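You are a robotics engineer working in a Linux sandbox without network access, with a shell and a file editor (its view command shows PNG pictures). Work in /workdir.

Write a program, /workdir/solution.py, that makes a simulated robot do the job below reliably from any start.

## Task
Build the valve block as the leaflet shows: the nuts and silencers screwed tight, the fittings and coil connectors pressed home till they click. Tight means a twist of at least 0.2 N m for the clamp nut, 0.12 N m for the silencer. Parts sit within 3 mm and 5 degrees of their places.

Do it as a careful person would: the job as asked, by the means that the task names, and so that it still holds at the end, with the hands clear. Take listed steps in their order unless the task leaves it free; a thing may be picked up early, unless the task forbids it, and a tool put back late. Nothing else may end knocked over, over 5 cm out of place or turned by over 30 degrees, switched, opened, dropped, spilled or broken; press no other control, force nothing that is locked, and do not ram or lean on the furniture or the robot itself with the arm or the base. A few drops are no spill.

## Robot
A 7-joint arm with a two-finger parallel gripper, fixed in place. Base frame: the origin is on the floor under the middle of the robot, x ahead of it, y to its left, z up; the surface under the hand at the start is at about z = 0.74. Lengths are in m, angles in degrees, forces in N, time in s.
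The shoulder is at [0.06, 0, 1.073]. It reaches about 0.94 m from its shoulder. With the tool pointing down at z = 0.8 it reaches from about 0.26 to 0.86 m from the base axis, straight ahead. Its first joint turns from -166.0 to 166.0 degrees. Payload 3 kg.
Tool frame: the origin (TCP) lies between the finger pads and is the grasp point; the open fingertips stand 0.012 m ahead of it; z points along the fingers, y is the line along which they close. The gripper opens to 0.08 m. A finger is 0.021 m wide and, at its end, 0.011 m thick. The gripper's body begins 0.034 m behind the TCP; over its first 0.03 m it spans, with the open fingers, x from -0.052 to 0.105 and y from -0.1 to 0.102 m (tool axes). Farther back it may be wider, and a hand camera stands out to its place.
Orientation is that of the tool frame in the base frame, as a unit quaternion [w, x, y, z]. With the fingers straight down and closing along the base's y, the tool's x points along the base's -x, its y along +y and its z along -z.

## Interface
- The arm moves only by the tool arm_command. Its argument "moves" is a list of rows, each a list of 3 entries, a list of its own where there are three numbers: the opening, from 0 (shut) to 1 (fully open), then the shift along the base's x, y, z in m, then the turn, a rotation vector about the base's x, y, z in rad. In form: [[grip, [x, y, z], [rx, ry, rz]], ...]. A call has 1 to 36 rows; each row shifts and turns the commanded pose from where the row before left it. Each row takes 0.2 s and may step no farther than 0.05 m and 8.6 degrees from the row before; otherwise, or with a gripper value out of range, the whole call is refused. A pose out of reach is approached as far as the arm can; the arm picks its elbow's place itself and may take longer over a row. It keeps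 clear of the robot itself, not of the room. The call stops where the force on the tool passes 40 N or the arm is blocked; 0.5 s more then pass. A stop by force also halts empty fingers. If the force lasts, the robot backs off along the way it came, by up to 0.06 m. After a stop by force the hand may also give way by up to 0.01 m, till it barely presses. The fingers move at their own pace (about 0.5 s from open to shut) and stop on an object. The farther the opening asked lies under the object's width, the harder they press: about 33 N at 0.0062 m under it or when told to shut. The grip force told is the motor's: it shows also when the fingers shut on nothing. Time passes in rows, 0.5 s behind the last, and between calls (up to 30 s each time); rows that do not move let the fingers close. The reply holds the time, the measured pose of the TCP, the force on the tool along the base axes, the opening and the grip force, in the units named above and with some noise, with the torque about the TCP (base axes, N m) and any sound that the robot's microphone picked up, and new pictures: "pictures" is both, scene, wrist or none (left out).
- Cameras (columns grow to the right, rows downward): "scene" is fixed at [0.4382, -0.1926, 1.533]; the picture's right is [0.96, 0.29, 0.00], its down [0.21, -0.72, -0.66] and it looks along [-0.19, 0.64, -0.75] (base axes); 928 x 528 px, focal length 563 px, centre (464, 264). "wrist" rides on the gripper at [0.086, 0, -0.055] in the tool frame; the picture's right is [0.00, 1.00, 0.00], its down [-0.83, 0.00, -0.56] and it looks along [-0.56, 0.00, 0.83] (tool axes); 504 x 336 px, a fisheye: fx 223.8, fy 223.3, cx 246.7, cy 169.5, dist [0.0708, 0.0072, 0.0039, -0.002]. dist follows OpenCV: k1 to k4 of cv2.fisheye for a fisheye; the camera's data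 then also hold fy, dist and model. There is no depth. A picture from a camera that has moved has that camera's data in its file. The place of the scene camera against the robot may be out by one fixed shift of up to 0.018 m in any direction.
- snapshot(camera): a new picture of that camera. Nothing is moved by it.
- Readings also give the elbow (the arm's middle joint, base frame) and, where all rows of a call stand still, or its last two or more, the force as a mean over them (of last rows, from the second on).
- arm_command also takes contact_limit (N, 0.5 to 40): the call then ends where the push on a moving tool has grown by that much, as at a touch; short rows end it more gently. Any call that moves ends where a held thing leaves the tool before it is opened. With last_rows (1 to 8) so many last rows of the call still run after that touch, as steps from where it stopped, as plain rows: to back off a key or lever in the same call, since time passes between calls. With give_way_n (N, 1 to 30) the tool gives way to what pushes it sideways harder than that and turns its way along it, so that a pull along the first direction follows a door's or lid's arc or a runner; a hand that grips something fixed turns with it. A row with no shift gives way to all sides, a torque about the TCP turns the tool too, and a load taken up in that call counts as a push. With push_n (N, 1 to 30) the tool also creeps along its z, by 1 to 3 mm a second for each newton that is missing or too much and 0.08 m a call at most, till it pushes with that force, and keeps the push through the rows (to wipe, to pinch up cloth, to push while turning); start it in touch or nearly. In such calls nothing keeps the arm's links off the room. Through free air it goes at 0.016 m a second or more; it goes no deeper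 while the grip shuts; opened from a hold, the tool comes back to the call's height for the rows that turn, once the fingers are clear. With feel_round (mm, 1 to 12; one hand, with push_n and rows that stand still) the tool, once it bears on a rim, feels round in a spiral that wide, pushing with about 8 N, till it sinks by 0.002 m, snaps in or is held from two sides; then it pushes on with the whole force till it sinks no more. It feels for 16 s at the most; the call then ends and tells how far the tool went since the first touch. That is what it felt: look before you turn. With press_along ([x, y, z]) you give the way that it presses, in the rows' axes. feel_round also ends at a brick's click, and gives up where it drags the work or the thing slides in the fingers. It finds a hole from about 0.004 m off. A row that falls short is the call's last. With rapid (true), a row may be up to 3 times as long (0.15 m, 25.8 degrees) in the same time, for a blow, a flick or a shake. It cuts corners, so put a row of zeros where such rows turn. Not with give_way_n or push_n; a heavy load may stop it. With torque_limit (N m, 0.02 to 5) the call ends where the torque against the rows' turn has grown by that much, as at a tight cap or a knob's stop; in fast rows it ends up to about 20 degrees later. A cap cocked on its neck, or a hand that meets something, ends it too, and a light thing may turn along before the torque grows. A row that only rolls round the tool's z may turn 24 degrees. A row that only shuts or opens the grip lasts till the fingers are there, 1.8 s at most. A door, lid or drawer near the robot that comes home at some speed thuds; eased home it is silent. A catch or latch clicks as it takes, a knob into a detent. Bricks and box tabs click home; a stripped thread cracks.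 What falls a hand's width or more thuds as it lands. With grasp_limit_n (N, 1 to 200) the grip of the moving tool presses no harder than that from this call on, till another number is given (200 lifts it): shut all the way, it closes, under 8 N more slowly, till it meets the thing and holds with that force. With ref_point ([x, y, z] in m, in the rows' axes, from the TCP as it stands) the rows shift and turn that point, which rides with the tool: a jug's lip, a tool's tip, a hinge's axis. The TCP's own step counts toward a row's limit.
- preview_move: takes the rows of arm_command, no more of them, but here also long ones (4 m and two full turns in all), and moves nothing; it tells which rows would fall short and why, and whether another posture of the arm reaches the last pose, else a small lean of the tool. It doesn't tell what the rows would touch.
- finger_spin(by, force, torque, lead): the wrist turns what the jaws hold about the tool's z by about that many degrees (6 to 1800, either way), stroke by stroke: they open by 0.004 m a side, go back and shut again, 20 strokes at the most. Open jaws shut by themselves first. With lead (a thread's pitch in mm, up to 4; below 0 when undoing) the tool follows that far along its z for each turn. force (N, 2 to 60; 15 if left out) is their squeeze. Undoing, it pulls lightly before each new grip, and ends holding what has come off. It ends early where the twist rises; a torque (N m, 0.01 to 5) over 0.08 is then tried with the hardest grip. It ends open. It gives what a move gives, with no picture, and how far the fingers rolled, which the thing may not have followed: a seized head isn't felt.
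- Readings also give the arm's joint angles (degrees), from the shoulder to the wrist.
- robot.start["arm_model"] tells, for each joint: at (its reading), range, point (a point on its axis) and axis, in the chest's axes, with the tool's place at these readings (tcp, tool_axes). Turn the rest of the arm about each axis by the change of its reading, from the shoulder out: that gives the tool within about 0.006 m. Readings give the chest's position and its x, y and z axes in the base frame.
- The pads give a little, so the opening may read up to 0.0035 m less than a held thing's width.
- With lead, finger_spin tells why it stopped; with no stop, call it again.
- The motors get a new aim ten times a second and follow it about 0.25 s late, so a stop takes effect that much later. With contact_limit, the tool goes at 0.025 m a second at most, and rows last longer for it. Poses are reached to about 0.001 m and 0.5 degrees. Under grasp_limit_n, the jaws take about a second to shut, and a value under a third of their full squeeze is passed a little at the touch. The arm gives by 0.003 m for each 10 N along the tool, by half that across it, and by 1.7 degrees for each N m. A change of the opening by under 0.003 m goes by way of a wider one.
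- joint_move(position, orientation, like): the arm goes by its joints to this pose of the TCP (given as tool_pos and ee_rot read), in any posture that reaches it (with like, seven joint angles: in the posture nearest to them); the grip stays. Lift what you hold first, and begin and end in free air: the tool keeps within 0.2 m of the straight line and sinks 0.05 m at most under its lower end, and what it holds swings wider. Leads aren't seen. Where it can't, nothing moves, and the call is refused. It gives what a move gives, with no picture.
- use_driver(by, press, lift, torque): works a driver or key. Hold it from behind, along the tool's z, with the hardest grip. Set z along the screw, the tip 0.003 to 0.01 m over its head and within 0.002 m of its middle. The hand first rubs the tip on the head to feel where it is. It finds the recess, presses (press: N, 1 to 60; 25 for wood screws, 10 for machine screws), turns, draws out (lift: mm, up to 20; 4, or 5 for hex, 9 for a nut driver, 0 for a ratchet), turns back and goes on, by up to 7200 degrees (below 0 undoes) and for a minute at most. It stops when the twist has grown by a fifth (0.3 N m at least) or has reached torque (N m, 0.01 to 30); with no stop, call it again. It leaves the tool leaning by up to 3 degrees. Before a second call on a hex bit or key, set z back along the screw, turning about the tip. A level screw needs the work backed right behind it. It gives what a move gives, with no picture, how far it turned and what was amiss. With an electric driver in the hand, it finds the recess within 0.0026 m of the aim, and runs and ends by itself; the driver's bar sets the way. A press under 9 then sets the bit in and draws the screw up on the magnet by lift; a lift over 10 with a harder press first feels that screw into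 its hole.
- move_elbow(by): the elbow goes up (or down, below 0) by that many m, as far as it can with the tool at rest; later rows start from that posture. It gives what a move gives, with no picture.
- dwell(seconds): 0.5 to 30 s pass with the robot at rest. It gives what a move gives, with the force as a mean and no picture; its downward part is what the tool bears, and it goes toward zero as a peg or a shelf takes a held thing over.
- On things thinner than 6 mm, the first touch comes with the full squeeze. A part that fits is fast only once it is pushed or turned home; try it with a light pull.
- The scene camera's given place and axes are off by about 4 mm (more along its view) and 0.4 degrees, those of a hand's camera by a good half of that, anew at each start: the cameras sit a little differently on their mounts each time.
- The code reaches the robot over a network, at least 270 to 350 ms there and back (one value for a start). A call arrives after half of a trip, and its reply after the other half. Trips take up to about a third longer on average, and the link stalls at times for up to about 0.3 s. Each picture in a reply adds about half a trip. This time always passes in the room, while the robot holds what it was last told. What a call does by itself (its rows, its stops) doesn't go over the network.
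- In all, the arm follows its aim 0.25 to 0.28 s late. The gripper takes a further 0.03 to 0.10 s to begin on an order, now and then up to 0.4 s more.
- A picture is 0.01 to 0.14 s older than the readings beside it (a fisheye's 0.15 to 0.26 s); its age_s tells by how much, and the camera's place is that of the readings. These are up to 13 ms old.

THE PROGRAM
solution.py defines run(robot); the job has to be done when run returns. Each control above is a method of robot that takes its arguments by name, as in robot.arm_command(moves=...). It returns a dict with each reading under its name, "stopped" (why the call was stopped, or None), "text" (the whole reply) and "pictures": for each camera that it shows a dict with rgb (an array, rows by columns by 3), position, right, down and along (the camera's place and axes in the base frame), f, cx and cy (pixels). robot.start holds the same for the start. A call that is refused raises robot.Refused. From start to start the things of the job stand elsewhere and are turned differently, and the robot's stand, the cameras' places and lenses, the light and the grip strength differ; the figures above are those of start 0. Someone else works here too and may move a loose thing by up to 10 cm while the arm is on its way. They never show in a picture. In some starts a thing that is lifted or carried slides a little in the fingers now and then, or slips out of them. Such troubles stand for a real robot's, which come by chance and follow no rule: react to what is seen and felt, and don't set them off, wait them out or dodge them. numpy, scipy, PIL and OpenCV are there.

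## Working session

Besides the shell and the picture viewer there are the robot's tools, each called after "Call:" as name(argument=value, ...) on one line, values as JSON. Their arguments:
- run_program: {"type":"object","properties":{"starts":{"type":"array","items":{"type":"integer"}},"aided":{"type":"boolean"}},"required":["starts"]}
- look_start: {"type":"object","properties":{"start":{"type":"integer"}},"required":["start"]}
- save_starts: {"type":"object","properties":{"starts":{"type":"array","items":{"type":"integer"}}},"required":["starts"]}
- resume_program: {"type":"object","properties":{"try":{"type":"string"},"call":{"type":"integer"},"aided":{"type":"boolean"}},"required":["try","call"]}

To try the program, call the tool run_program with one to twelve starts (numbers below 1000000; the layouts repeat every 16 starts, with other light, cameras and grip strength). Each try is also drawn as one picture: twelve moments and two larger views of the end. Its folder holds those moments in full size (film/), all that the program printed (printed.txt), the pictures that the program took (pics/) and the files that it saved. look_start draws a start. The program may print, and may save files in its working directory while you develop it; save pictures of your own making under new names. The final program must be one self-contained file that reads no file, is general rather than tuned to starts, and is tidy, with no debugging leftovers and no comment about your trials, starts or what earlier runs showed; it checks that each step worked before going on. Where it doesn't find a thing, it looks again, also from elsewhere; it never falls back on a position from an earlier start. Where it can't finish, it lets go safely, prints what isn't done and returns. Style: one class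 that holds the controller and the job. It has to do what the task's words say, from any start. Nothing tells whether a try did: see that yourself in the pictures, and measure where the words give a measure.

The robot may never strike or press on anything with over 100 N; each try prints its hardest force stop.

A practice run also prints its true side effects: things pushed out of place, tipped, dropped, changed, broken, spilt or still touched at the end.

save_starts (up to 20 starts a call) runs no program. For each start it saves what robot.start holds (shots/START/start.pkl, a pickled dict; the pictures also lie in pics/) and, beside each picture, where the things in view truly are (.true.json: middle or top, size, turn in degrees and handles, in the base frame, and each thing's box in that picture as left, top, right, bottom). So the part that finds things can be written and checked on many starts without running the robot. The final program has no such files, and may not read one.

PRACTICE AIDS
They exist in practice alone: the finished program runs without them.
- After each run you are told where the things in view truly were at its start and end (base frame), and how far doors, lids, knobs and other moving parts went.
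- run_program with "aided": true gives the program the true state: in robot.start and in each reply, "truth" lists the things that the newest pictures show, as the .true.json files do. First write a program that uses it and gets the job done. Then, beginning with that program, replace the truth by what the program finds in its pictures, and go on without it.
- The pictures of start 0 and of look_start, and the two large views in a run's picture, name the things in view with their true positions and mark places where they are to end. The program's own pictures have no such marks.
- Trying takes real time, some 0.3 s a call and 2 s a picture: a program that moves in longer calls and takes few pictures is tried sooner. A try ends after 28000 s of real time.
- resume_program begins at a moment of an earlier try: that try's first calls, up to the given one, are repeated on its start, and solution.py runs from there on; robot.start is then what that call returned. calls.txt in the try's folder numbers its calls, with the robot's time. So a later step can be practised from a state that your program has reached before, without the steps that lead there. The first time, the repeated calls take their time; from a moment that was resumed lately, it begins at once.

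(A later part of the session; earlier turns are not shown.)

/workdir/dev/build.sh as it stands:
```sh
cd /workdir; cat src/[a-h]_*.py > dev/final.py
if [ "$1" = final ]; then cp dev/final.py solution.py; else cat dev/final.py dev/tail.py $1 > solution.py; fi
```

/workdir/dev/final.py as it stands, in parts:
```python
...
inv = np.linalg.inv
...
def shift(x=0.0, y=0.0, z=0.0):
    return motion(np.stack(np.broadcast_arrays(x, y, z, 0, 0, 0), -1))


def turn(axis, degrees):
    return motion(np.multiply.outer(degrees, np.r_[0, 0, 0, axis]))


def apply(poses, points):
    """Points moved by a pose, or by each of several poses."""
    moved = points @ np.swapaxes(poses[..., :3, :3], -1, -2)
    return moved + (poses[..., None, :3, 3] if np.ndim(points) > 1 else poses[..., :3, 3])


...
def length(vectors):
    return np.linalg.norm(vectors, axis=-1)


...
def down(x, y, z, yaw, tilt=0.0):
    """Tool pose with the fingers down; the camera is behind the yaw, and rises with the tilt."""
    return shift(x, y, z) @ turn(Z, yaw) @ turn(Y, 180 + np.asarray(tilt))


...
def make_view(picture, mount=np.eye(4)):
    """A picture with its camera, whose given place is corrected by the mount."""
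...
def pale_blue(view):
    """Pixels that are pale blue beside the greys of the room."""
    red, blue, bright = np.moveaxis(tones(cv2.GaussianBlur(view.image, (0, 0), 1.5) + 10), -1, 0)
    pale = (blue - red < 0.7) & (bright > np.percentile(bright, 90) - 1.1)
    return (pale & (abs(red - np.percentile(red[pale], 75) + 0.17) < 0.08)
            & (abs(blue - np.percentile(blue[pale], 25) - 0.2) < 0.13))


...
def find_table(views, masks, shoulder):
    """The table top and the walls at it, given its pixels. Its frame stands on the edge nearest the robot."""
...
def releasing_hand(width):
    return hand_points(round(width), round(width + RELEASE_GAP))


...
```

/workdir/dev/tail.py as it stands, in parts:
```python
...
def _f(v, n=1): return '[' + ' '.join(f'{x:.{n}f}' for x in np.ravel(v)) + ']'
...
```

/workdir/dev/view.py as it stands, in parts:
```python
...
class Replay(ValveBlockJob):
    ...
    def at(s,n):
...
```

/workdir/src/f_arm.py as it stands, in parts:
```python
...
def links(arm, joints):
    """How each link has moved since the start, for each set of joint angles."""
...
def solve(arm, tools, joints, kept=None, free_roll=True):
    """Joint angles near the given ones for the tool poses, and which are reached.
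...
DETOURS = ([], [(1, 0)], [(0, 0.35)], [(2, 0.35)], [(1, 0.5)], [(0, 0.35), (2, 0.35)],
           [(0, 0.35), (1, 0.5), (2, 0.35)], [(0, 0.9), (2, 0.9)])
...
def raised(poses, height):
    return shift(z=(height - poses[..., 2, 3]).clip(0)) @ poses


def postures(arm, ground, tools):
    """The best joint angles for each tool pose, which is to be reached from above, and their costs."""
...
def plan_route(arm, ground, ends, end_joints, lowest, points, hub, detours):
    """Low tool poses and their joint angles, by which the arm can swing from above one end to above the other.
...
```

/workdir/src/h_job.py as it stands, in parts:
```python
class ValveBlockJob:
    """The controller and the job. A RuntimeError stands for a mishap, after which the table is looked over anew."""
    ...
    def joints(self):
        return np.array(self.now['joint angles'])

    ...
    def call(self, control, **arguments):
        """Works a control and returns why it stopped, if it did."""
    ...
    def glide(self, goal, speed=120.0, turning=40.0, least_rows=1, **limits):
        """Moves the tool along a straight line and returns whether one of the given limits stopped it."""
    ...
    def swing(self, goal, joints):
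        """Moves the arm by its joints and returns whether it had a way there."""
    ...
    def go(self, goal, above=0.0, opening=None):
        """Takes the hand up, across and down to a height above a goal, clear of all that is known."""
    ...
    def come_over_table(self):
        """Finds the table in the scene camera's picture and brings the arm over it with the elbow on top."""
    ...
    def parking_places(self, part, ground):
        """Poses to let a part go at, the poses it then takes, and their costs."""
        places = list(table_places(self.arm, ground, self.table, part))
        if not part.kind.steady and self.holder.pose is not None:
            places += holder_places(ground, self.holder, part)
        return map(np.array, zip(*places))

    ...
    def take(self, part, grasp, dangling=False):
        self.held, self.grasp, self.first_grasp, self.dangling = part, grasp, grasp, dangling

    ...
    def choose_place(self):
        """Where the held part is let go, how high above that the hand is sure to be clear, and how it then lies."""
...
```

View /workdir/pics/s.png

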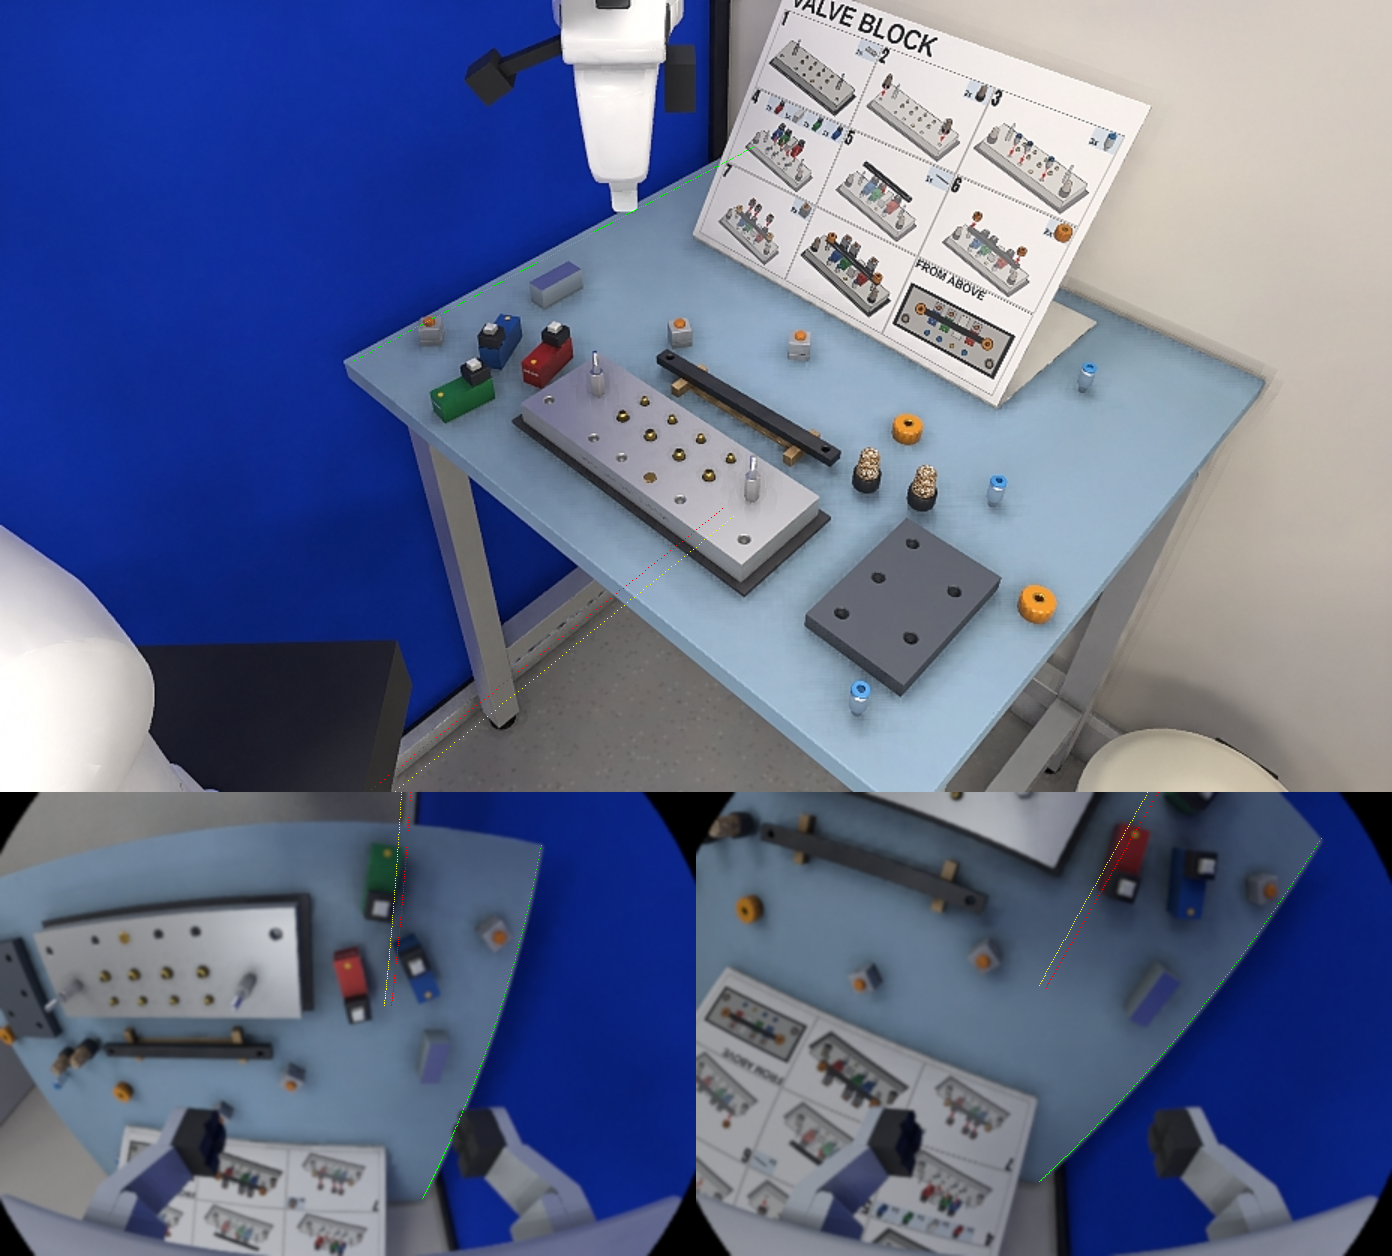

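```bash
cd /workdir; cat > dev/probe_wall.py <<'EOF'

def run(robot):
    global _job
    _job = j = ValveBlockJob(robot)
    if abs(j.joints[2]) > 100:
        view = make_view(j.robot.snapshot(camera='scene')['pictures']['scene'])
        j.table = find_table([view], [pale_blue(view)], j.arm.pivots[0])
        goal = apply(j.table.pose, np.array([0, 115, 280]))
        for k in range(3):
            j.glide(shift(*goal - j.aim[:3, 3]) @ j.aim @ turn(Z, 60)); print('glide', _f(j.joints, 0), j.now['elbow'])
            j.call('move_elbow', by=0.3); print('elbow', _f(j.joints, 0), j.now['elbow'])
        j.go(j.table.pose @ down(0, 115, 215, 90)); print('go', _f(j.joints, 0), j.now['elbow'])
        return
    j.come_over_table()
    T = shift(290.24, 311.19) @ turn(Z, -45); Ti = inv(T)
    def tell(tag):
        m = Ti @ links(j.arm, j.joints[None])[0]
        extra = [l for l in j.now['text'].split('\n') if 'leant' in l]
        print(tag, _f((Ti @ j.tool)[:3, 3], 0), _f(j.joints, 0), 'balls', _f(apply(m[5], j.arm.wrist)[:, 0].reshape(4, -1).min(1), 0), 'wc', _f(apply(m[5], j.arm.pivots[5]), 0), 'F', _f(j.now['force']), *extra)
        return extra
    def pose(q): return links(j.arm, np.array([q], float))[0, 6] @ j.arm.tool
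    a, b = [69, 42, 4, 98, 9, 57, -156], [71, 51, 0, 83, 17, 83, 19]
    ground = j.ground()
    for q in a, np.add(a, b) / 2, b, [71, 30, 0, 110, 0, 50, 0], [55, 30, 25, 110, -15, 50, 0], [85, 30, -25, 110, 15, 50, 0]:
        P = T @ shift(60, 0, 0) @ Ti @ raised(pose(q), 130)
        qq = solve(j.arm, P[None], np.array(q, float))[0][0]
        try:
            j.swing(P, qq); print('like', _f(qq, 0)); tell('at')
            for k in range(32):
                j.glide(T @ shift(-5, 0, 0) @ Ti @ j.aim)
                if 'leant' in j.now['text'] or length(j.now['force']) > 5: break
        except RuntimeError as e: print(e)
        tell('touch'); j.glide(T @ shift(80, 0, 0) @ Ti @ j.aim)
    try:
        A, B = raised(pose(a), 110), raised(pose(b), 110)
        j.swing(A, solve(j.arm, A[None], np.array(a, float))[0][0]); tell('A')
        qq = solve(j.arm, B[None], np.array(b, float))[0][0]; print('like', _f(qq, 0)); j.swing(B, qq)
    except RuntimeError as e: print(e)
    tell('B')
EOF
sh dev/build.sh dev/probe_wall.py
```

```text
(no output)
```

Call:
run_program(starts=[403,401], aided=true)

```text
start 403: the program ran to its end; ended at 206 s after 154 calls; force stops 0; side effects: none; picture: runs/037_start403/film.png
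truly, at the start (base frame, m): solenoid valve middle [0.205, 0.568, 0.763], turned 164.0 degrees; solenoid valve middle [0.177, 0.487, 0.763], turned -52.0 degrees; blanking block middle [0.254, 0.665, 0.753], turned 134.0 degrees; solenoid valve middle [0.255, 0.538, 0.763], turned -30.0 degrees; clamp bar middle [0.448, 0.462, 0.757], turned -43.0 degrees; clamp nut middle [0.6, 0.434, 0.748], turned 11.0 degrees; clamp nut middle [0.668, 0.232, 0.748], turned -126.0 degrees; silencer middle [0.596, 0.343, 0.763], turned 143.0 degrees; silencer middle [0.551, 0.365, 0.763], turned 130.0 degrees; push-in fitting middle [0.785, 0.491, 0.756], turned -150.0 degrees; push-in fitting middle [0.66, 0.344, 0.756], turned 158.0 degrees; push-in fitting middle [0.512, 0.145, 0.756], turned 98.0 degrees; coil connector middle [0.389, 0.58, 0.753], turned -78.0 degrees; coil connector middle [0.511, 0.557, 0.753], turned -8.0 degrees; coil connector middle [0.13, 0.59, 0.753], turned -89.0 degrees; valve manifold middle [0.371, 0.392, 0.78], turned -45.0 degrees
truly, at the end (base frame, m): solenoid valve middle [0.205, 0.568, 0.763], turned 164.0 degrees; solenoid valve middle [0.177, 0.487, 0.763], turned -52.0 degrees; blanking block middle [0.254, 0.665, 0.753], turned 134.0 degrees; solenoid valve middle [0.255, 0.538, 0.763], turned -30.0 degrees; clamp bar middle [0.448, 0.462, 0.757], turned -43.0 degrees; clamp nut middle [0.6, 0.434, 0.748], turned 11.0 degrees; clamp nut middle [0.668, 0.232, 0.748], turned -126.0 degrees; silencer middle [0.596, 0.343, 0.763], turned 143.0 degrees; silencer middle [0.551, 0.365, 0.763], turned 130.0 degrees; push-in fitting middle [0.785, 0.491, 0.756], turned -150.0 degrees; push-in fitting middle [0.66, 0.344, 0.756], turned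 158.0 degrees; push-in fitting middle [0.512, 0.145, 0.756], turned 98.0 degrees; coil connector middle [0.389, 0.58, 0.753], turned -78.0 degrees; coil connector middle [0.511, 0.557, 0.753], turned -8.0 degrees; coil connector middle [0.13, 0.59, 0.753], turned -89.0 degrees; valve manifold middle [0.371, 0.392, 0.78], turned -45.0 degrees
like [64 30 4 105 8 62 -159]
at [-188 144 130] [64 30 4 105 8 62 -159] balls [-213 -284 -241 -239] wc [-155 133 353] F [0.4 0.0 -1.0]
touch [-288 145 129] [70 37 6 94 9 65 -152] balls [-299 -367 -339 -336] wc [-241 138 349] F [2.8 -6.8 -0.3]
like [65 34 2 98 11 75 -71]
at [-187 131 130] [67 34 -0 98 12 76 -72] balls [-217 -289 -242 -241] wc [-160 159 351] F [0.8 0.5 -1.0]
touch [-286 132 130] [71 41 4 86 13 79 -64] balls [-304 -372 -341 -340] wc [-246 164 349] F [-0.2 -0.3 0.9] the forearm leant on something, up to 7 N
like [66 39 -0 92 14 87 16]
at [-190 116 130] [68 39 -2 92 15 88 16] balls [-222 -294 -245 -245] wc [-164 183 343] F [0.0 0.4 0.4]
touch [-282 117 130] [72 46 2 79 17 91 24] balls [-304 -373 -339 -339] wc [-246 187 340] F [0.0 0.4 -0.4] the forearm leant on something, up to 14 N
like [66 24 -0 116 -1 50 -4]
at [-141 148 130] [67 24 -1 115 -0 50 -5] balls [-184 -254 -214 -218] wc [-127 100 349] F [0.5 0.1 -0.4]
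touch [-282 149 128] [74 34 4 100 -0 56 6] balls [-307 -370 -352 -356] wc [-249 108 347] F [8.3 -10.5 -2.5]
like [49 25 25 117 -14 47 -5]
at [-215 118 131] [50 25 24 117 -14 47 -5] balls [-229 -289 -282 -285] wc [-172 71 347] F [-0.7 -0.7 0.0]
touch [-293 119 131] [56 32 25 108 -15 50 1] balls [-298 -352 -359 -361] wc [-240 78 346] F [4.2 -4.6 0.4]
like [80 28 -25 114 14 48 -5]
at [-53 195 131] [79 28 -24 114 13 48 -4] balls [-116 -190 -118 -121] wc [-58 129 346] F [-0.4 0.7 0.0]
touch [-211 195 132] [87 34 -20 101 14 54 9] balls [-253 -325 -276 -279] wc [-195 133 348] F [0.2 -0.3 0.3]
A [-248 144 110] [66 36 7 99 7 62 -154] balls [-265 -333 -300 -299] wc [-207 137 332] F [-0.7 -1.1 0.4]
like [71 45 -0 85 17 88 20]
B [-249 115 110] [70 45 1 85 16 88 21] balls [-275 -345 -305 -305] wc [-217 185 321] F [-0.2 0.2 -0.1]

start 401: the program crashed; ended at 21 s after 7 calls; force stops 0; side effects: none; picture: runs/037_start401/film.png
truly, at the start (base frame, m): solenoid valve middle [0.342, 0.744, 0.763], turned 51.0 degrees; solenoid valve middle [0.204, 0.577, 0.763], turned -53.0 degrees; blanking block middle [0.266, 0.65, 0.753], turned -74.0 degrees; solenoid valve middle [0.151, 0.484, 0.763], turned 119.0 degrees; clamp bar middle [0.447, 0.395, 0.754], turned 148.0 degrees; clamp nut middle [0.583, 0.307, 0.748], turned -152.0 degrees; clamp nut middle [0.321, 0.228, 0.748], turned 152.0 degrees; silencer middle [0.589, 0.135, 0.752], turned 41.0 degrees; silencer middle [0.619, 0.257, 0.763], turned 42.0 degrees; push-in fitting middle [0.468, 0.088, 0.756], turned 62.0 degrees; push-in fitting middle [0.356, 0.521, 0.756], turned -77.0 degrees; push-in fitting middle [0.566, 0.358, 0.756], turned -168.0 degrees; coil connector middle [0.078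, 0.535, 0.753], turned 62.0 degrees; coil connector middle [0.141, 0.594, 0.753], turned 49.0 degrees; coil connector middle [0.369, 0.59, 0.753], turned -51.0 degrees
truly, at the end (base frame, m): solenoid valve middle [0.342, 0.744, 0.763], turned 51.0 degrees; solenoid valve middle [0.204, 0.577, 0.763], turned -53.0 degrees; blanking block middle [0.266, 0.65, 0.753], turned -74.0 degrees; solenoid valve middle [0.151, 0.484, 0.763], turned 119.0 degrees; clamp bar middle [0.447, 0.395, 0.754], turned 148.0 degrees; clamp nut middle [0.583, 0.307, 0.748], turned -152.0 degrees; clamp nut middle [0.321, 0.228, 0.748], turned 152.0 degrees; silencer middle [0.589, 0.135, 0.752], turned 41.0 degrees; silencer middle [0.619, 0.257, 0.763], turned 42.0 degrees; push-in fitting middle [0.468, 0.088, 0.756], turned 62.0 degrees; push-in fitting middle [0.356, 0.521, 0.756], turned -77.0 degrees; push-in fitting middle [0.566, 0.358, 0.756], turned -168.0 degrees; coil connector middle [0.078, 0.535, 0.753], turned 62.0 degrees; coil connector middle [0.141, 0.594, 0.753], turned 49.0 degrees; coil connector middle [0.369, 0.59, 0.753], turned -51.0 degrees; valve manifold middle [0.336, 0.357, 0.78], turned -45.0 degrees
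glide [-36 86 111 137 -71 101 -196] [0.3586, -0.1204, 1.1252]
elbow [-49 53 110 140 -52 73 -208] [0.2735, -0.127, 1.2846]
glide [-54 44 112 140 -45 68 -153] [0.2436, -0.1164, 1.3187]
elbow [-101 17 154 144 -10 53 -180] [0.0936, -0.0303, 1.3934]
glide [-88 20 142 143 -15 54 -116] [0.1156, -0.0446, 1.391]
elbow [-100 18 153 144 -10 53 -120] [0.0942, -0.0296, 1.397]
Traceback (most recent call last):
  File "solution.py", line 1871, in run
    j.go(j.table.pose @ down(0, 115, 215, 90)); print('go', _f(j.joints, 0), j.now['elbow'])
    ~~~~^^^^^^^^^^^^^^^^^^^^^^^^^^^^^^^^^^^^^^
  File "solution.py", line 1141, in go
    tools, joints = plan_route(self.arm, ground, np.array([self.aim, goal]), np.r_[[self.joints], last],
                    ~~~~~~~~~~^^^^^^^^^^^^^^^^^^^^^^^^^^^^^^^^^^^^^^^^^^^^^^^^^^^^^^^^^^^^^^^^^^^^^^^^^^
  File "solution.py", line 849, in plan_route
    raise RuntimeError('no clear way for the hand')
RuntimeError: no clear way for the hand
```

```bash
cd /workdir/dev; export OMP_NUM_THREADS=1; cat > t4.py <<'EOF'
from view import *
j = Replay('036_start403'); np.set_printoptions(suppress=True, linewidth=170)
def rel(P):
    P = inv(j.manifold.pose) @ P
    return f'{P[:3, 3].round(1)} z{P[:3, 2].round(2)} lean {np.degrees(np.arccos(abs(P[2,2]))):.0f} yaw {np.degrees(np.arctan2(P[1,1], P[0,1])) - 90:.1f}'
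for n, lift in (644, 47), (709, 61):
    v = j.at(n); T = inv(j.table.pose)
    part = [t for t in j.things if t.name == 'connector' and not t.seat][0]
    j.take(part, inv(part.pose) @ shift(z=-30.5) @ j.tool); j.width = 21.6
    print('tool', rel(j.tool), 'part', rel(part.pose), 'grasp', inv(j.grasp)[:3, 3].round(1), inv(j.grasp)[:3, 2].round(2))
    r, spare, end = j.choose_place(); print('chosen', rel(r)); g = j.ground()
    rs, ends, ex = j.parking_places(part, g); L = inv(j.manifold.pose) @ rs
    yaw = np.degrees(np.arctan2(L[:, 1, 1], L[:, 0, 1])) - 90; lean = np.degrees(np.arccos(L[:, 2, 2].clip(-1, 1)))
    for k in np.flatnonzero((length(L[:, :2, 3] - (-250.5, 1)) < 3) & (abs(yaw + 89.7) < 2) & (abs(lean - (30 if n == 644 else 20)) < 1)):
        goal = rs[k] @ j.grasp; last, c = postures(j.arm, g, goal[None]); print(' cand', rel(rs[k]), '| goal', rel(goal), last.round(), c)
        if c[0] == np.inf: continue
        pts = np.r_[releasing_hand(j.width), apply(inv(j.grasp), part.shape.edges.points)]
        tools, q = plan_route(j.arm, g, np.array([shift(z=-19) @ j.tool, goal]), np.r_[[j.joints], last], goal[2, 3] + 25, pts, j.hub, DETOURS)
        print(q.round(), tools[:, 2, 3].round())
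        for m in links(j.arm, np.linspace(q[0], q[1], 6)): print('    ', rel(m[6] @ j.arm.tool), apply(T @ m[5], j.arm.wrist)[:, 0].min().round())
EOF
python3 t4.py
```

```text
tool [-239.5   30.7   47.9] z[-0.02 -0.34 -0.94] lean 20 yaw -93.8 part [-240.4   15.8   10.8] z[0.06 1.   0.  ] lean 90 yaw 86.4 grasp [-11.7   0.   11.3] [ 0.94 -0.   -0.34]
chosen [-250.6    0.6    5.4] z[ 0.   -0.5   0.87] lean 30 yaw -89.6
 cand [-250.6    0.7    5.4] z[0.5  0.   0.87] lean 30 yaw -89.6 | goal [-243.2    7.4   18.3] z[-0.16 -0.94 -0.3 ] lean 73 yaw -269.5 [[0. 0. 0. 0. 0. 0. 0.]] [inf]
 cand [-250.7    0.7    5.4] z[-0.5  -0.    0.87] lean 30 yaw -89.6 | goal [-258.2    7.3   18.2] z[ 0.18 -0.94 -0.29] lean 73 yaw -269.5 [[0. 0. 0. 0. 0. 0. 0.]] [inf]
 cand [-250.6    0.7    5.4] z[-0.    0.5   0.87] lean 30 yaw -89.6 | goal [-250.8   13.9   14.9] z[ 0.01 -0.98  0.17] lean 80 yaw -269.4 [[0. 0. 0. 0. 0. 0. 0.]] [inf]
 cand [-250.6    0.6    5.4] z[ 0.   -0.5   0.87] lean 30 yaw -89.6 | goal [-250.7   -1.1   21.6] z[ 0.01 -0.64 -0.77] lean 40 yaw -269.6 [[71. 54.  0. 82. 17. 82. 18.]] [0.27057795]
[[  69.   42.    4.   98.    9.   57. -156.]
 [  71.   51.   -0.   83.   17.   83.   19.]] [47. 47.]
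     [-239.5   30.7   46.6] z[-0.02 -0.34 -0.94] lean 20 yaw -93.8 -330.0
     [-240.9   25.3   44.3] z[-0.02 -0.41 -0.91] lean 24 yaw -126.8 -335.0
     [-242.8   19.3   43.2] z[-0.01 -0.47 -0.88] lean 28 yaw -162.5 -339.0
     [-245.1   12.8   43.2] z[-0.   -0.53 -0.85] lean 32 yaw -202.9 -343.0
     [-247.8    6.    44.3] z[ 0.   -0.59 -0.81] lean 36 yaw -240.3 -347.0
     [-250.7   -1.1   46.6] z[ 0.01 -0.64 -0.77] lean 40 yaw -269.6 -351.0
tool [-252.   -19.8   48.4] z[ 0.   -0.34 -0.94] lean 20 yaw -89.8 part [-251.   -33.8   10.8] z[-0.  1. -0.] lean 90 yaw -269.8 grasp [-10.7   0.9  11.5] [ 0.94  0.   -0.34]
chosen [-250.5    1.     3.7] z[ 0.   -0.34  0.94] lean 20 yaw -89.8
 cand [-250.5    1.1    3.7] z[0.34 0.   0.94] lean 20 yaw -89.8 | goal [-244.9    8.3   16.5] z[-0.11 -0.94 -0.32] lean 71 yaw -269.7 [[0. 0. 0. 0. 0. 0. 0.]] [inf]
 cand [-250.6    1.1    3.7] z[-0.34 -0.    0.94] lean 20 yaw -89.8 | goal [-254.5    8.2   17.1] z[ 0.12 -0.94 -0.32] lean 71 yaw -269.7 [[0. 0. 0. 0. 0. 0. 0.]] [inf]
 cand [-250.5    1.1    3.7] z[-0.    0.34  0.94] lean 20 yaw -89.8 | goal [-249.7   12.6   14.4] z[ 0. -1.  0.] lean 90 yaw -269.7 [[0. 0. 0. 0. 0. 0. 0.]] [inf]
 cand [-250.5    1.     3.7] z[ 0.   -0.34  0.94] lean 20 yaw -89.8 | goal [-249.6    3.    19.3] z[ 0.   -0.77 -0.64] lean 50 yaw -269.7 [[70. 63.  0. 67. 19. 97. 19.]] [0.28931629]
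[[  72.   36.    4.  108.   10.   54. -157.]
 [  70.   58.   -0.   70.   19.   99.   19.]] [60. 60.]
     [-252.   -19.8   60. ] z[ 0.   -0.34 -0.94] lean 20 yaw -89.8 -343.0
     [-252.8  -10.8   55.7] z[ 0.01 -0.44 -0.9 ] lean 26 yaw -123.7 -348.0
     [-253.1   -4.1   53.5] z[ 0.01 -0.53 -0.85] lean 32 yaw -160.3 -351.0
     [-252.8    0.3   53.5] z[ 0.   -0.62 -0.79] lean 38 yaw -203.8 -352.0
     [-251.7    2.6   55.7] z[ 0.   -0.7  -0.72] lean 44 yaw -242.9 -351.0
     [-249.6    3.    60. ] z[ 0.   -0.77 -0.64] lean 50 yaw -269.7 -349.0
```

```bash
cd /workdir; wc -l src/*; cat src/f_arm.py
```

```text
  151 src/a_geometry.py
  149 src/b_models.py
   40 src/c_vision0.py
   88 src/d_vision1.py
  216 src/e_vision2.py
  205 src/f_arm.py
  179 src/g_plan.py
  752 src/h_job.py
 1780 total


# The arm

def tool_pose(reading):
    pose = shift(*np.multiply(reading['tool_pos'], 1000) - TABLE_HEIGHT * Z)
    pose[:3, :3] = Rotation.from_quat(np.roll(reading['ee_rot'], -1)).as_matrix()
    return pose


def make_arm(start):
    """The arm's joints at the start, their useful ranges, and points that enclose its wrist and its column."""
    model = start['arm_model']
    pivots = (np.array(model['point']) + start['chest position']) * 1000 - TABLE_HEIGHT * Z
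    axes, limits = unit(np.array(model['axis'])), np.array(model['range'])
    limits[1, 0] += 43  # the upper arm is never swung far back
    limits[3] += 26, 3  # the elbow is straight well before one limit, and works close to the other
    balls = pivots[5], pivots[5] + 75 * axes[5], pivots[6] - 90 * axes[6], pivots[6] - 150 * axes[6]
    return Record(rest=np.array(model['at']), limits=limits, pivots=pivots, axes=axes, tool=tool_pose(start),
                  wrist=np.concatenate([middle + 58 * SIGHTS for middle in balls]),
                  column=[rod('unknown', 115, 0, pivots[0, 2] + 70, *pivots[0, :2])])


def links(arm, joints):
    """How each link has moved since the start, for each set of joint angles."""
    turns = (joints - arm.rest)[..., None] * arm.axes
    moves = motion(np.concatenate([0 * turns, turns], -1))
    moves[..., :3, 3] = arm.pivots - np.einsum('njab,jb->nja', moves[..., :3, :3], arm.pivots)
    for joint in range(1, 7):
        moves[:, joint] = moves[:, joint - 1] @ moves[:, joint]
    return moves


def solve(arm, tools, joints, kept=None, free_roll=True):
    """Joint angles near the given ones for the tool poses, and which are reached.

    One joint may be kept as it is, and the last may be free to roll past its limits.
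    """
    joints, busy = joints + np.zeros((len(tools), 7)), np.ones(len(tools), bool)
    lowest, highest = (arm.limits + (5.5, -5.5)).T
    if free_roll:
        lowest[6], highest[6] = -np.inf, np.inf
    ease = np.where(np.arange(7) == kept, 0, (1, 1, 0.25, 1, 1, 1, 1))
    for _ in range(20):
        angles = joints[busy]
        moves = links(arm, angles)
        reached = moves[:, 6] @ arm.tool
        miss = np.c_[(tools[busy] - reached)[:, :3, 3], 300 * np.radians(spin(reached, tools[busy]))]
        axes = (moves[..., :3, :3] @ arm.axes[..., None])[..., 0]
        levers = reached[:, None, :3, 3] - (moves @ shift(*arm.pivots.T))[..., :3, 3]
        effects = ease[:, None] * np.concatenate([np.cross(axes, levers), 300 * axes], 2)
        for _ in range(2):
            step = np.linalg.solve(effects @ effects.swapaxes(1, 2) + 50 * np.eye(7), effects @ miss[..., None])
            effects *= np.where(step < 0, (angles > lowest)[..., None], (angles < highest)[..., None])
        step = ease * step[..., 0] / np.maximum(1, abs(step).max(1) / 0.5)
        joints[busy] = (angles + np.degrees(step)).clip(lowest, highest)
        busy[busy] = length(miss) > 1
        if not busy.any():
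            break
    return joints, ~busy


def strain(arm, joints):
    """A cost that grows toward the joints' limits."""
    margins = np.minimum(joints - arm.limits[:, 0], arm.limits[:, 1] - joints)
    costs = 3 * ((1 - margins / 25).clip(0) ** 2).sum(1) + (joints[:, 4] / 70) ** 2
    return np.where(margins.min(1) > 5, costs + abs(joints[:, 6] - arm.limits[6].mean()) / 300, np.inf)


# Keeping clear

CELL = 1.5
MAX_LEAN = 52
TRAVEL_HEIGHT = 140  # every goal has to be in reach from this height on down
POSTURES = (  # joint angles to start from, the joint that is kept, and a cost
    ((0, 25, 0, 120, 0, 45, 0), 2, 0),
    ((0, 25, 0, 120, 0, -15, 0), 2, 1),
    ((-30, 25, 30, 120, 0, 25, 0), 2, 2.5),
    ((30, 25, -30, 120, 0, 25, 0), 2, 2.5),
    ((-65, -30, 85, 165, 70, 30, -45), 4, 6))
DETOURS = ([], [(1, 0)], [(0, 0.35)], [(2, 0.35)], [(1, 0.5)], [(0, 0.35), (2, 0.35)],
           [(0, 0.35), (1, 0.5), (2, 0.35)], [(0, 0.9), (2, 0.9)])
MARGINS = 1.5, 3, 4.5, 7.5, 12
ROOM_COSTS = np.array([np.inf, 12, 4, 1.5, 0.5, 0])


def make_ground(table, obstacles):
    """Height map round the table, grown by each margin, and how much bare table there is round each cell."""
    border = round(150 / CELL)
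    frame = shift(table.width / 2 + border * CELL, border * CELL) @ inv(table.pose)
    heights = np.zeros((round(table.depth / CELL) + 2 * border, round(table.width / CELL) + 2 * border), np.float32)
    for solids, pose in obstacles:
        local = frame @ pose
        for body in solids:
            corners = apply(local, body.corners)[:, 1::-1] / CELL
            low, high = np.int32([corners.min(0), corners.max(0) + 2]).clip(0, heights.shape)
            window = slice(low[0], high[0]), slice(low[1], high[1])
            rows, columns = np.mgrid[window]
            eyes = apply(inv(local), np.dstack([columns * CELL, rows * CELL, np.full(rows.shape, 1000)]))
            heights[window] = np.maximum(heights[window], 1000 - entry(body, eyes, -local[None, 2:3, :3]))
    layers = []
    for margin in MARGINS:
        disc = np.uint8(np.hypot(*np.mgrid[-8:9, -8:9]) < margin / CELL + 0.5)
        layers.append(cv2.dilate(heights + (heights > 0) * np.float32(max(0.6 * margin - 1.5, 0)), disc) + 1.5)
    bare = np.pad(np.uint8(heights == 0)[border:-border, border:-border], border)
    return Record(frame=frame, size=heights.shape, layers=np.reshape(layers, (len(MARGINS), -1)),
                  space=CELL * cv2.distanceTransform(bare, cv2.DIST_L2, 5).ravel())


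def cells(ground, poses, points):
    """Map cells and heights of points that are carried to each of the poses."""
    local = np.float32(ground.frame @ poses)
    across, along, height = np.moveaxis(local[..., :3, :3] @ np.float32(points.T) + local[..., :3, 3:], -2, 0)
    rows, columns = np.int32(along / CELL + 0.5), np.int32(across / CELL + 0.5)
    return rows.clip(0, ground.size[0] - 1) * ground.size[1] + columns.clip(0, ground.size[1] - 1), height


def room(ground, poses, points):
    """For each pose, how many of the margins all the points keep."""
    index, height = cells(ground, poses, points)
    near = np.nonzero(height < ground.layers[-1].take(index))
    kept = np.full(len(poses), len(MARGINS))
    np.minimum.at(kept, near[0], (height[near] > ground.layers[:, index[near]]).sum(0))
    return kept


@lru_cache(64)
def hand_points(narrow, wide):
    """Points on the hand as its fingers go from one opening to another, too close in front to let a stud through."""
    fingers, body = hand_solids(narrow)[:4] + hand_solids(wide)[:4], hand_solids(wide)[5:]
    eyes = np.mgrid[-55:110:5.0, -110:110:5, 0:1].reshape(3, -1).T
    depths = np.min([entry(piece, eyes, -Z[None]) for piece in body], 0)
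    front = eyes[depths < np.inf] - np.outer(depths[depths < np.inf], Z)
    return np.float32(np.r_[edge_points(fingers, 3).points, face_points(fingers, 1000).points,
                            edge_points(body, 6).points, face_points(body, 1500).points, front])


def lean_costs(downness, limit):
    lean = np.degrees(np.arccos(downness.clip(-1, 1)))
    return np.where(lean < limit, (lean / 20) ** 2 + 0.6 * (lean > 7), np.inf)


def raised(poses, height):
    return shift(z=(height - poses[..., 2, 3]).clip(0)) @ poses


def postures(arm, ground, tools):
    """The best joint angles for each tool pose, which is to be reached from above, and their costs."""
    wrist = tools[:, :3, 3] - 200 * tools[:, :3, 2] - arm.pivots[0]
    bearing = np.degrees(np.arctan2(wrist[:, 1], wrist[:, 0]))
    yaw = np.degrees(np.arctan2(-tools[:, 0, 1] - tools[:, 1, 0], tools[:, 1, 1] - tools[:, 0, 0]))
    headings = np.c_[bearing, np.zeros((len(tools), 5)), bearing - yaw]
    best, costs, middle = np.zeros((len(tools), 7)), np.full(len(tools), np.inf), arm.limits[6].mean()
    for guess, kept, penalty in POSTURES:
        rows = np.flatnonzero((costs > penalty + 1) & (length(wrist) < (810 if kept == 2 else 360)))
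        if len(rows):
            low, reached = solve(arm, tools[rows], headings[rows] + guess, kept)
            low[:, 6] = (low[:, 6] - middle + 180) % 360 - 180 + middle
            high, also_reached = solve(arm, raised(tools[rows], TRAVEL_HEIGHT), low)
            cost = penalty + sum(strain(arm, joints) + ROOM_COSTS[room(ground, links(arm, joints)[:, 5], arm.wrist)]
                                 for joints in (low, high)) / 2
            better = reached & also_reached & (cost < costs[rows])
            better &= (abs(high - low)[:, 3:].max(1) < 50) & (abs(low[:, 4]) < 100)
            best[rows[better]], costs[rows[better]] = low[better], cost[better]
    return best, costs


def rate(arm, ground, tools, hands, extras=0.0, lean=MAX_LEAN, cap=np.inf):
    """Costs of the likeliest tool poses, a row of them for each hand.

    They are infinite where the hand touches something, is out of reach or would cost more than the cap.
    """
    costs = lean_costs(-tools[..., 2, 2], lean) + extras
    for row, poses, points in zip(costs, tools, hands):
        uphill = np.float32(poses[row < cap, 2])
        row[row < cap] += np.where((uphill[:, :3] @ points.T).min(1) + uphill[:, 3] > 1.5, 0, np.inf)
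        row[np.argsort(row)[80:]] = np.inf
        row[row < cap] += ROOM_COSTS[room(ground, poses[row < cap], points)]
    costs[costs < cap] += postures(arm, ground, tools[costs < cap])[1]
    return np.where(costs < cap, costs, np.inf)


def plan_route(arm, ground, ends, end_joints, lowest, points, hub, detours):
    """Low tool poses and their joint angles, by which the arm can swing from above one end to above the other.

    A detour stops at the start (0), halfway (1) or at the goal (2), each drawn by some share toward a hub.
    """
    guide_joints = np.linspace(*end_joints, 3)
    guides = np.array([ends[0], links(arm, guide_joints)[1, 6] @ arm.tool, ends[1]])
    guides[1, :3, 3] = ends[:, :3, 3].mean(0)
    heights = [lowest] + [height for height in (60, 80, 100, 115, 130, 150, 180, 220, 280) if height > lowest]
    ways = sorted(product(heights, detours), key=lambda way: way[0] + 45 * len(way[1]))
    for wanted, (height, detour) in product((max(room(ground, raised(ends, 500), points).min(), 1), 1), ways):
        stops = (0, 0), *detour, (2, 0)
        tools = np.array([shift(*pull * (hub - guides[stop, :3, 3])[:2]) @ guides[stop] for stop, pull in stops])
        tools = raised(tools, height)
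        joints, reached = solve(arm, tools, guide_joints[[stop for stop, _ in stops]], free_roll=False)
        if reached[1:].all() and strain(arm, joints[1:]).max() < np.inf:
            moves = links(arm, np.concatenate([np.linspace(one, other, 3 + int(abs(other - one).sum() / 2))
                                               for one, other in zip(joints, joints[1:])]))
            path = shift(z=-10) @ moves[:, 6] @ arm.tool
            if (path[:, 2, 3].min() > height - 50 and room(ground, moves[:, 5], arm.wrist).min() > 0
                    and room(ground, path, points).min() >= wanted):
                return tools, joints
    raise RuntimeError('no clear way for the hand')
```

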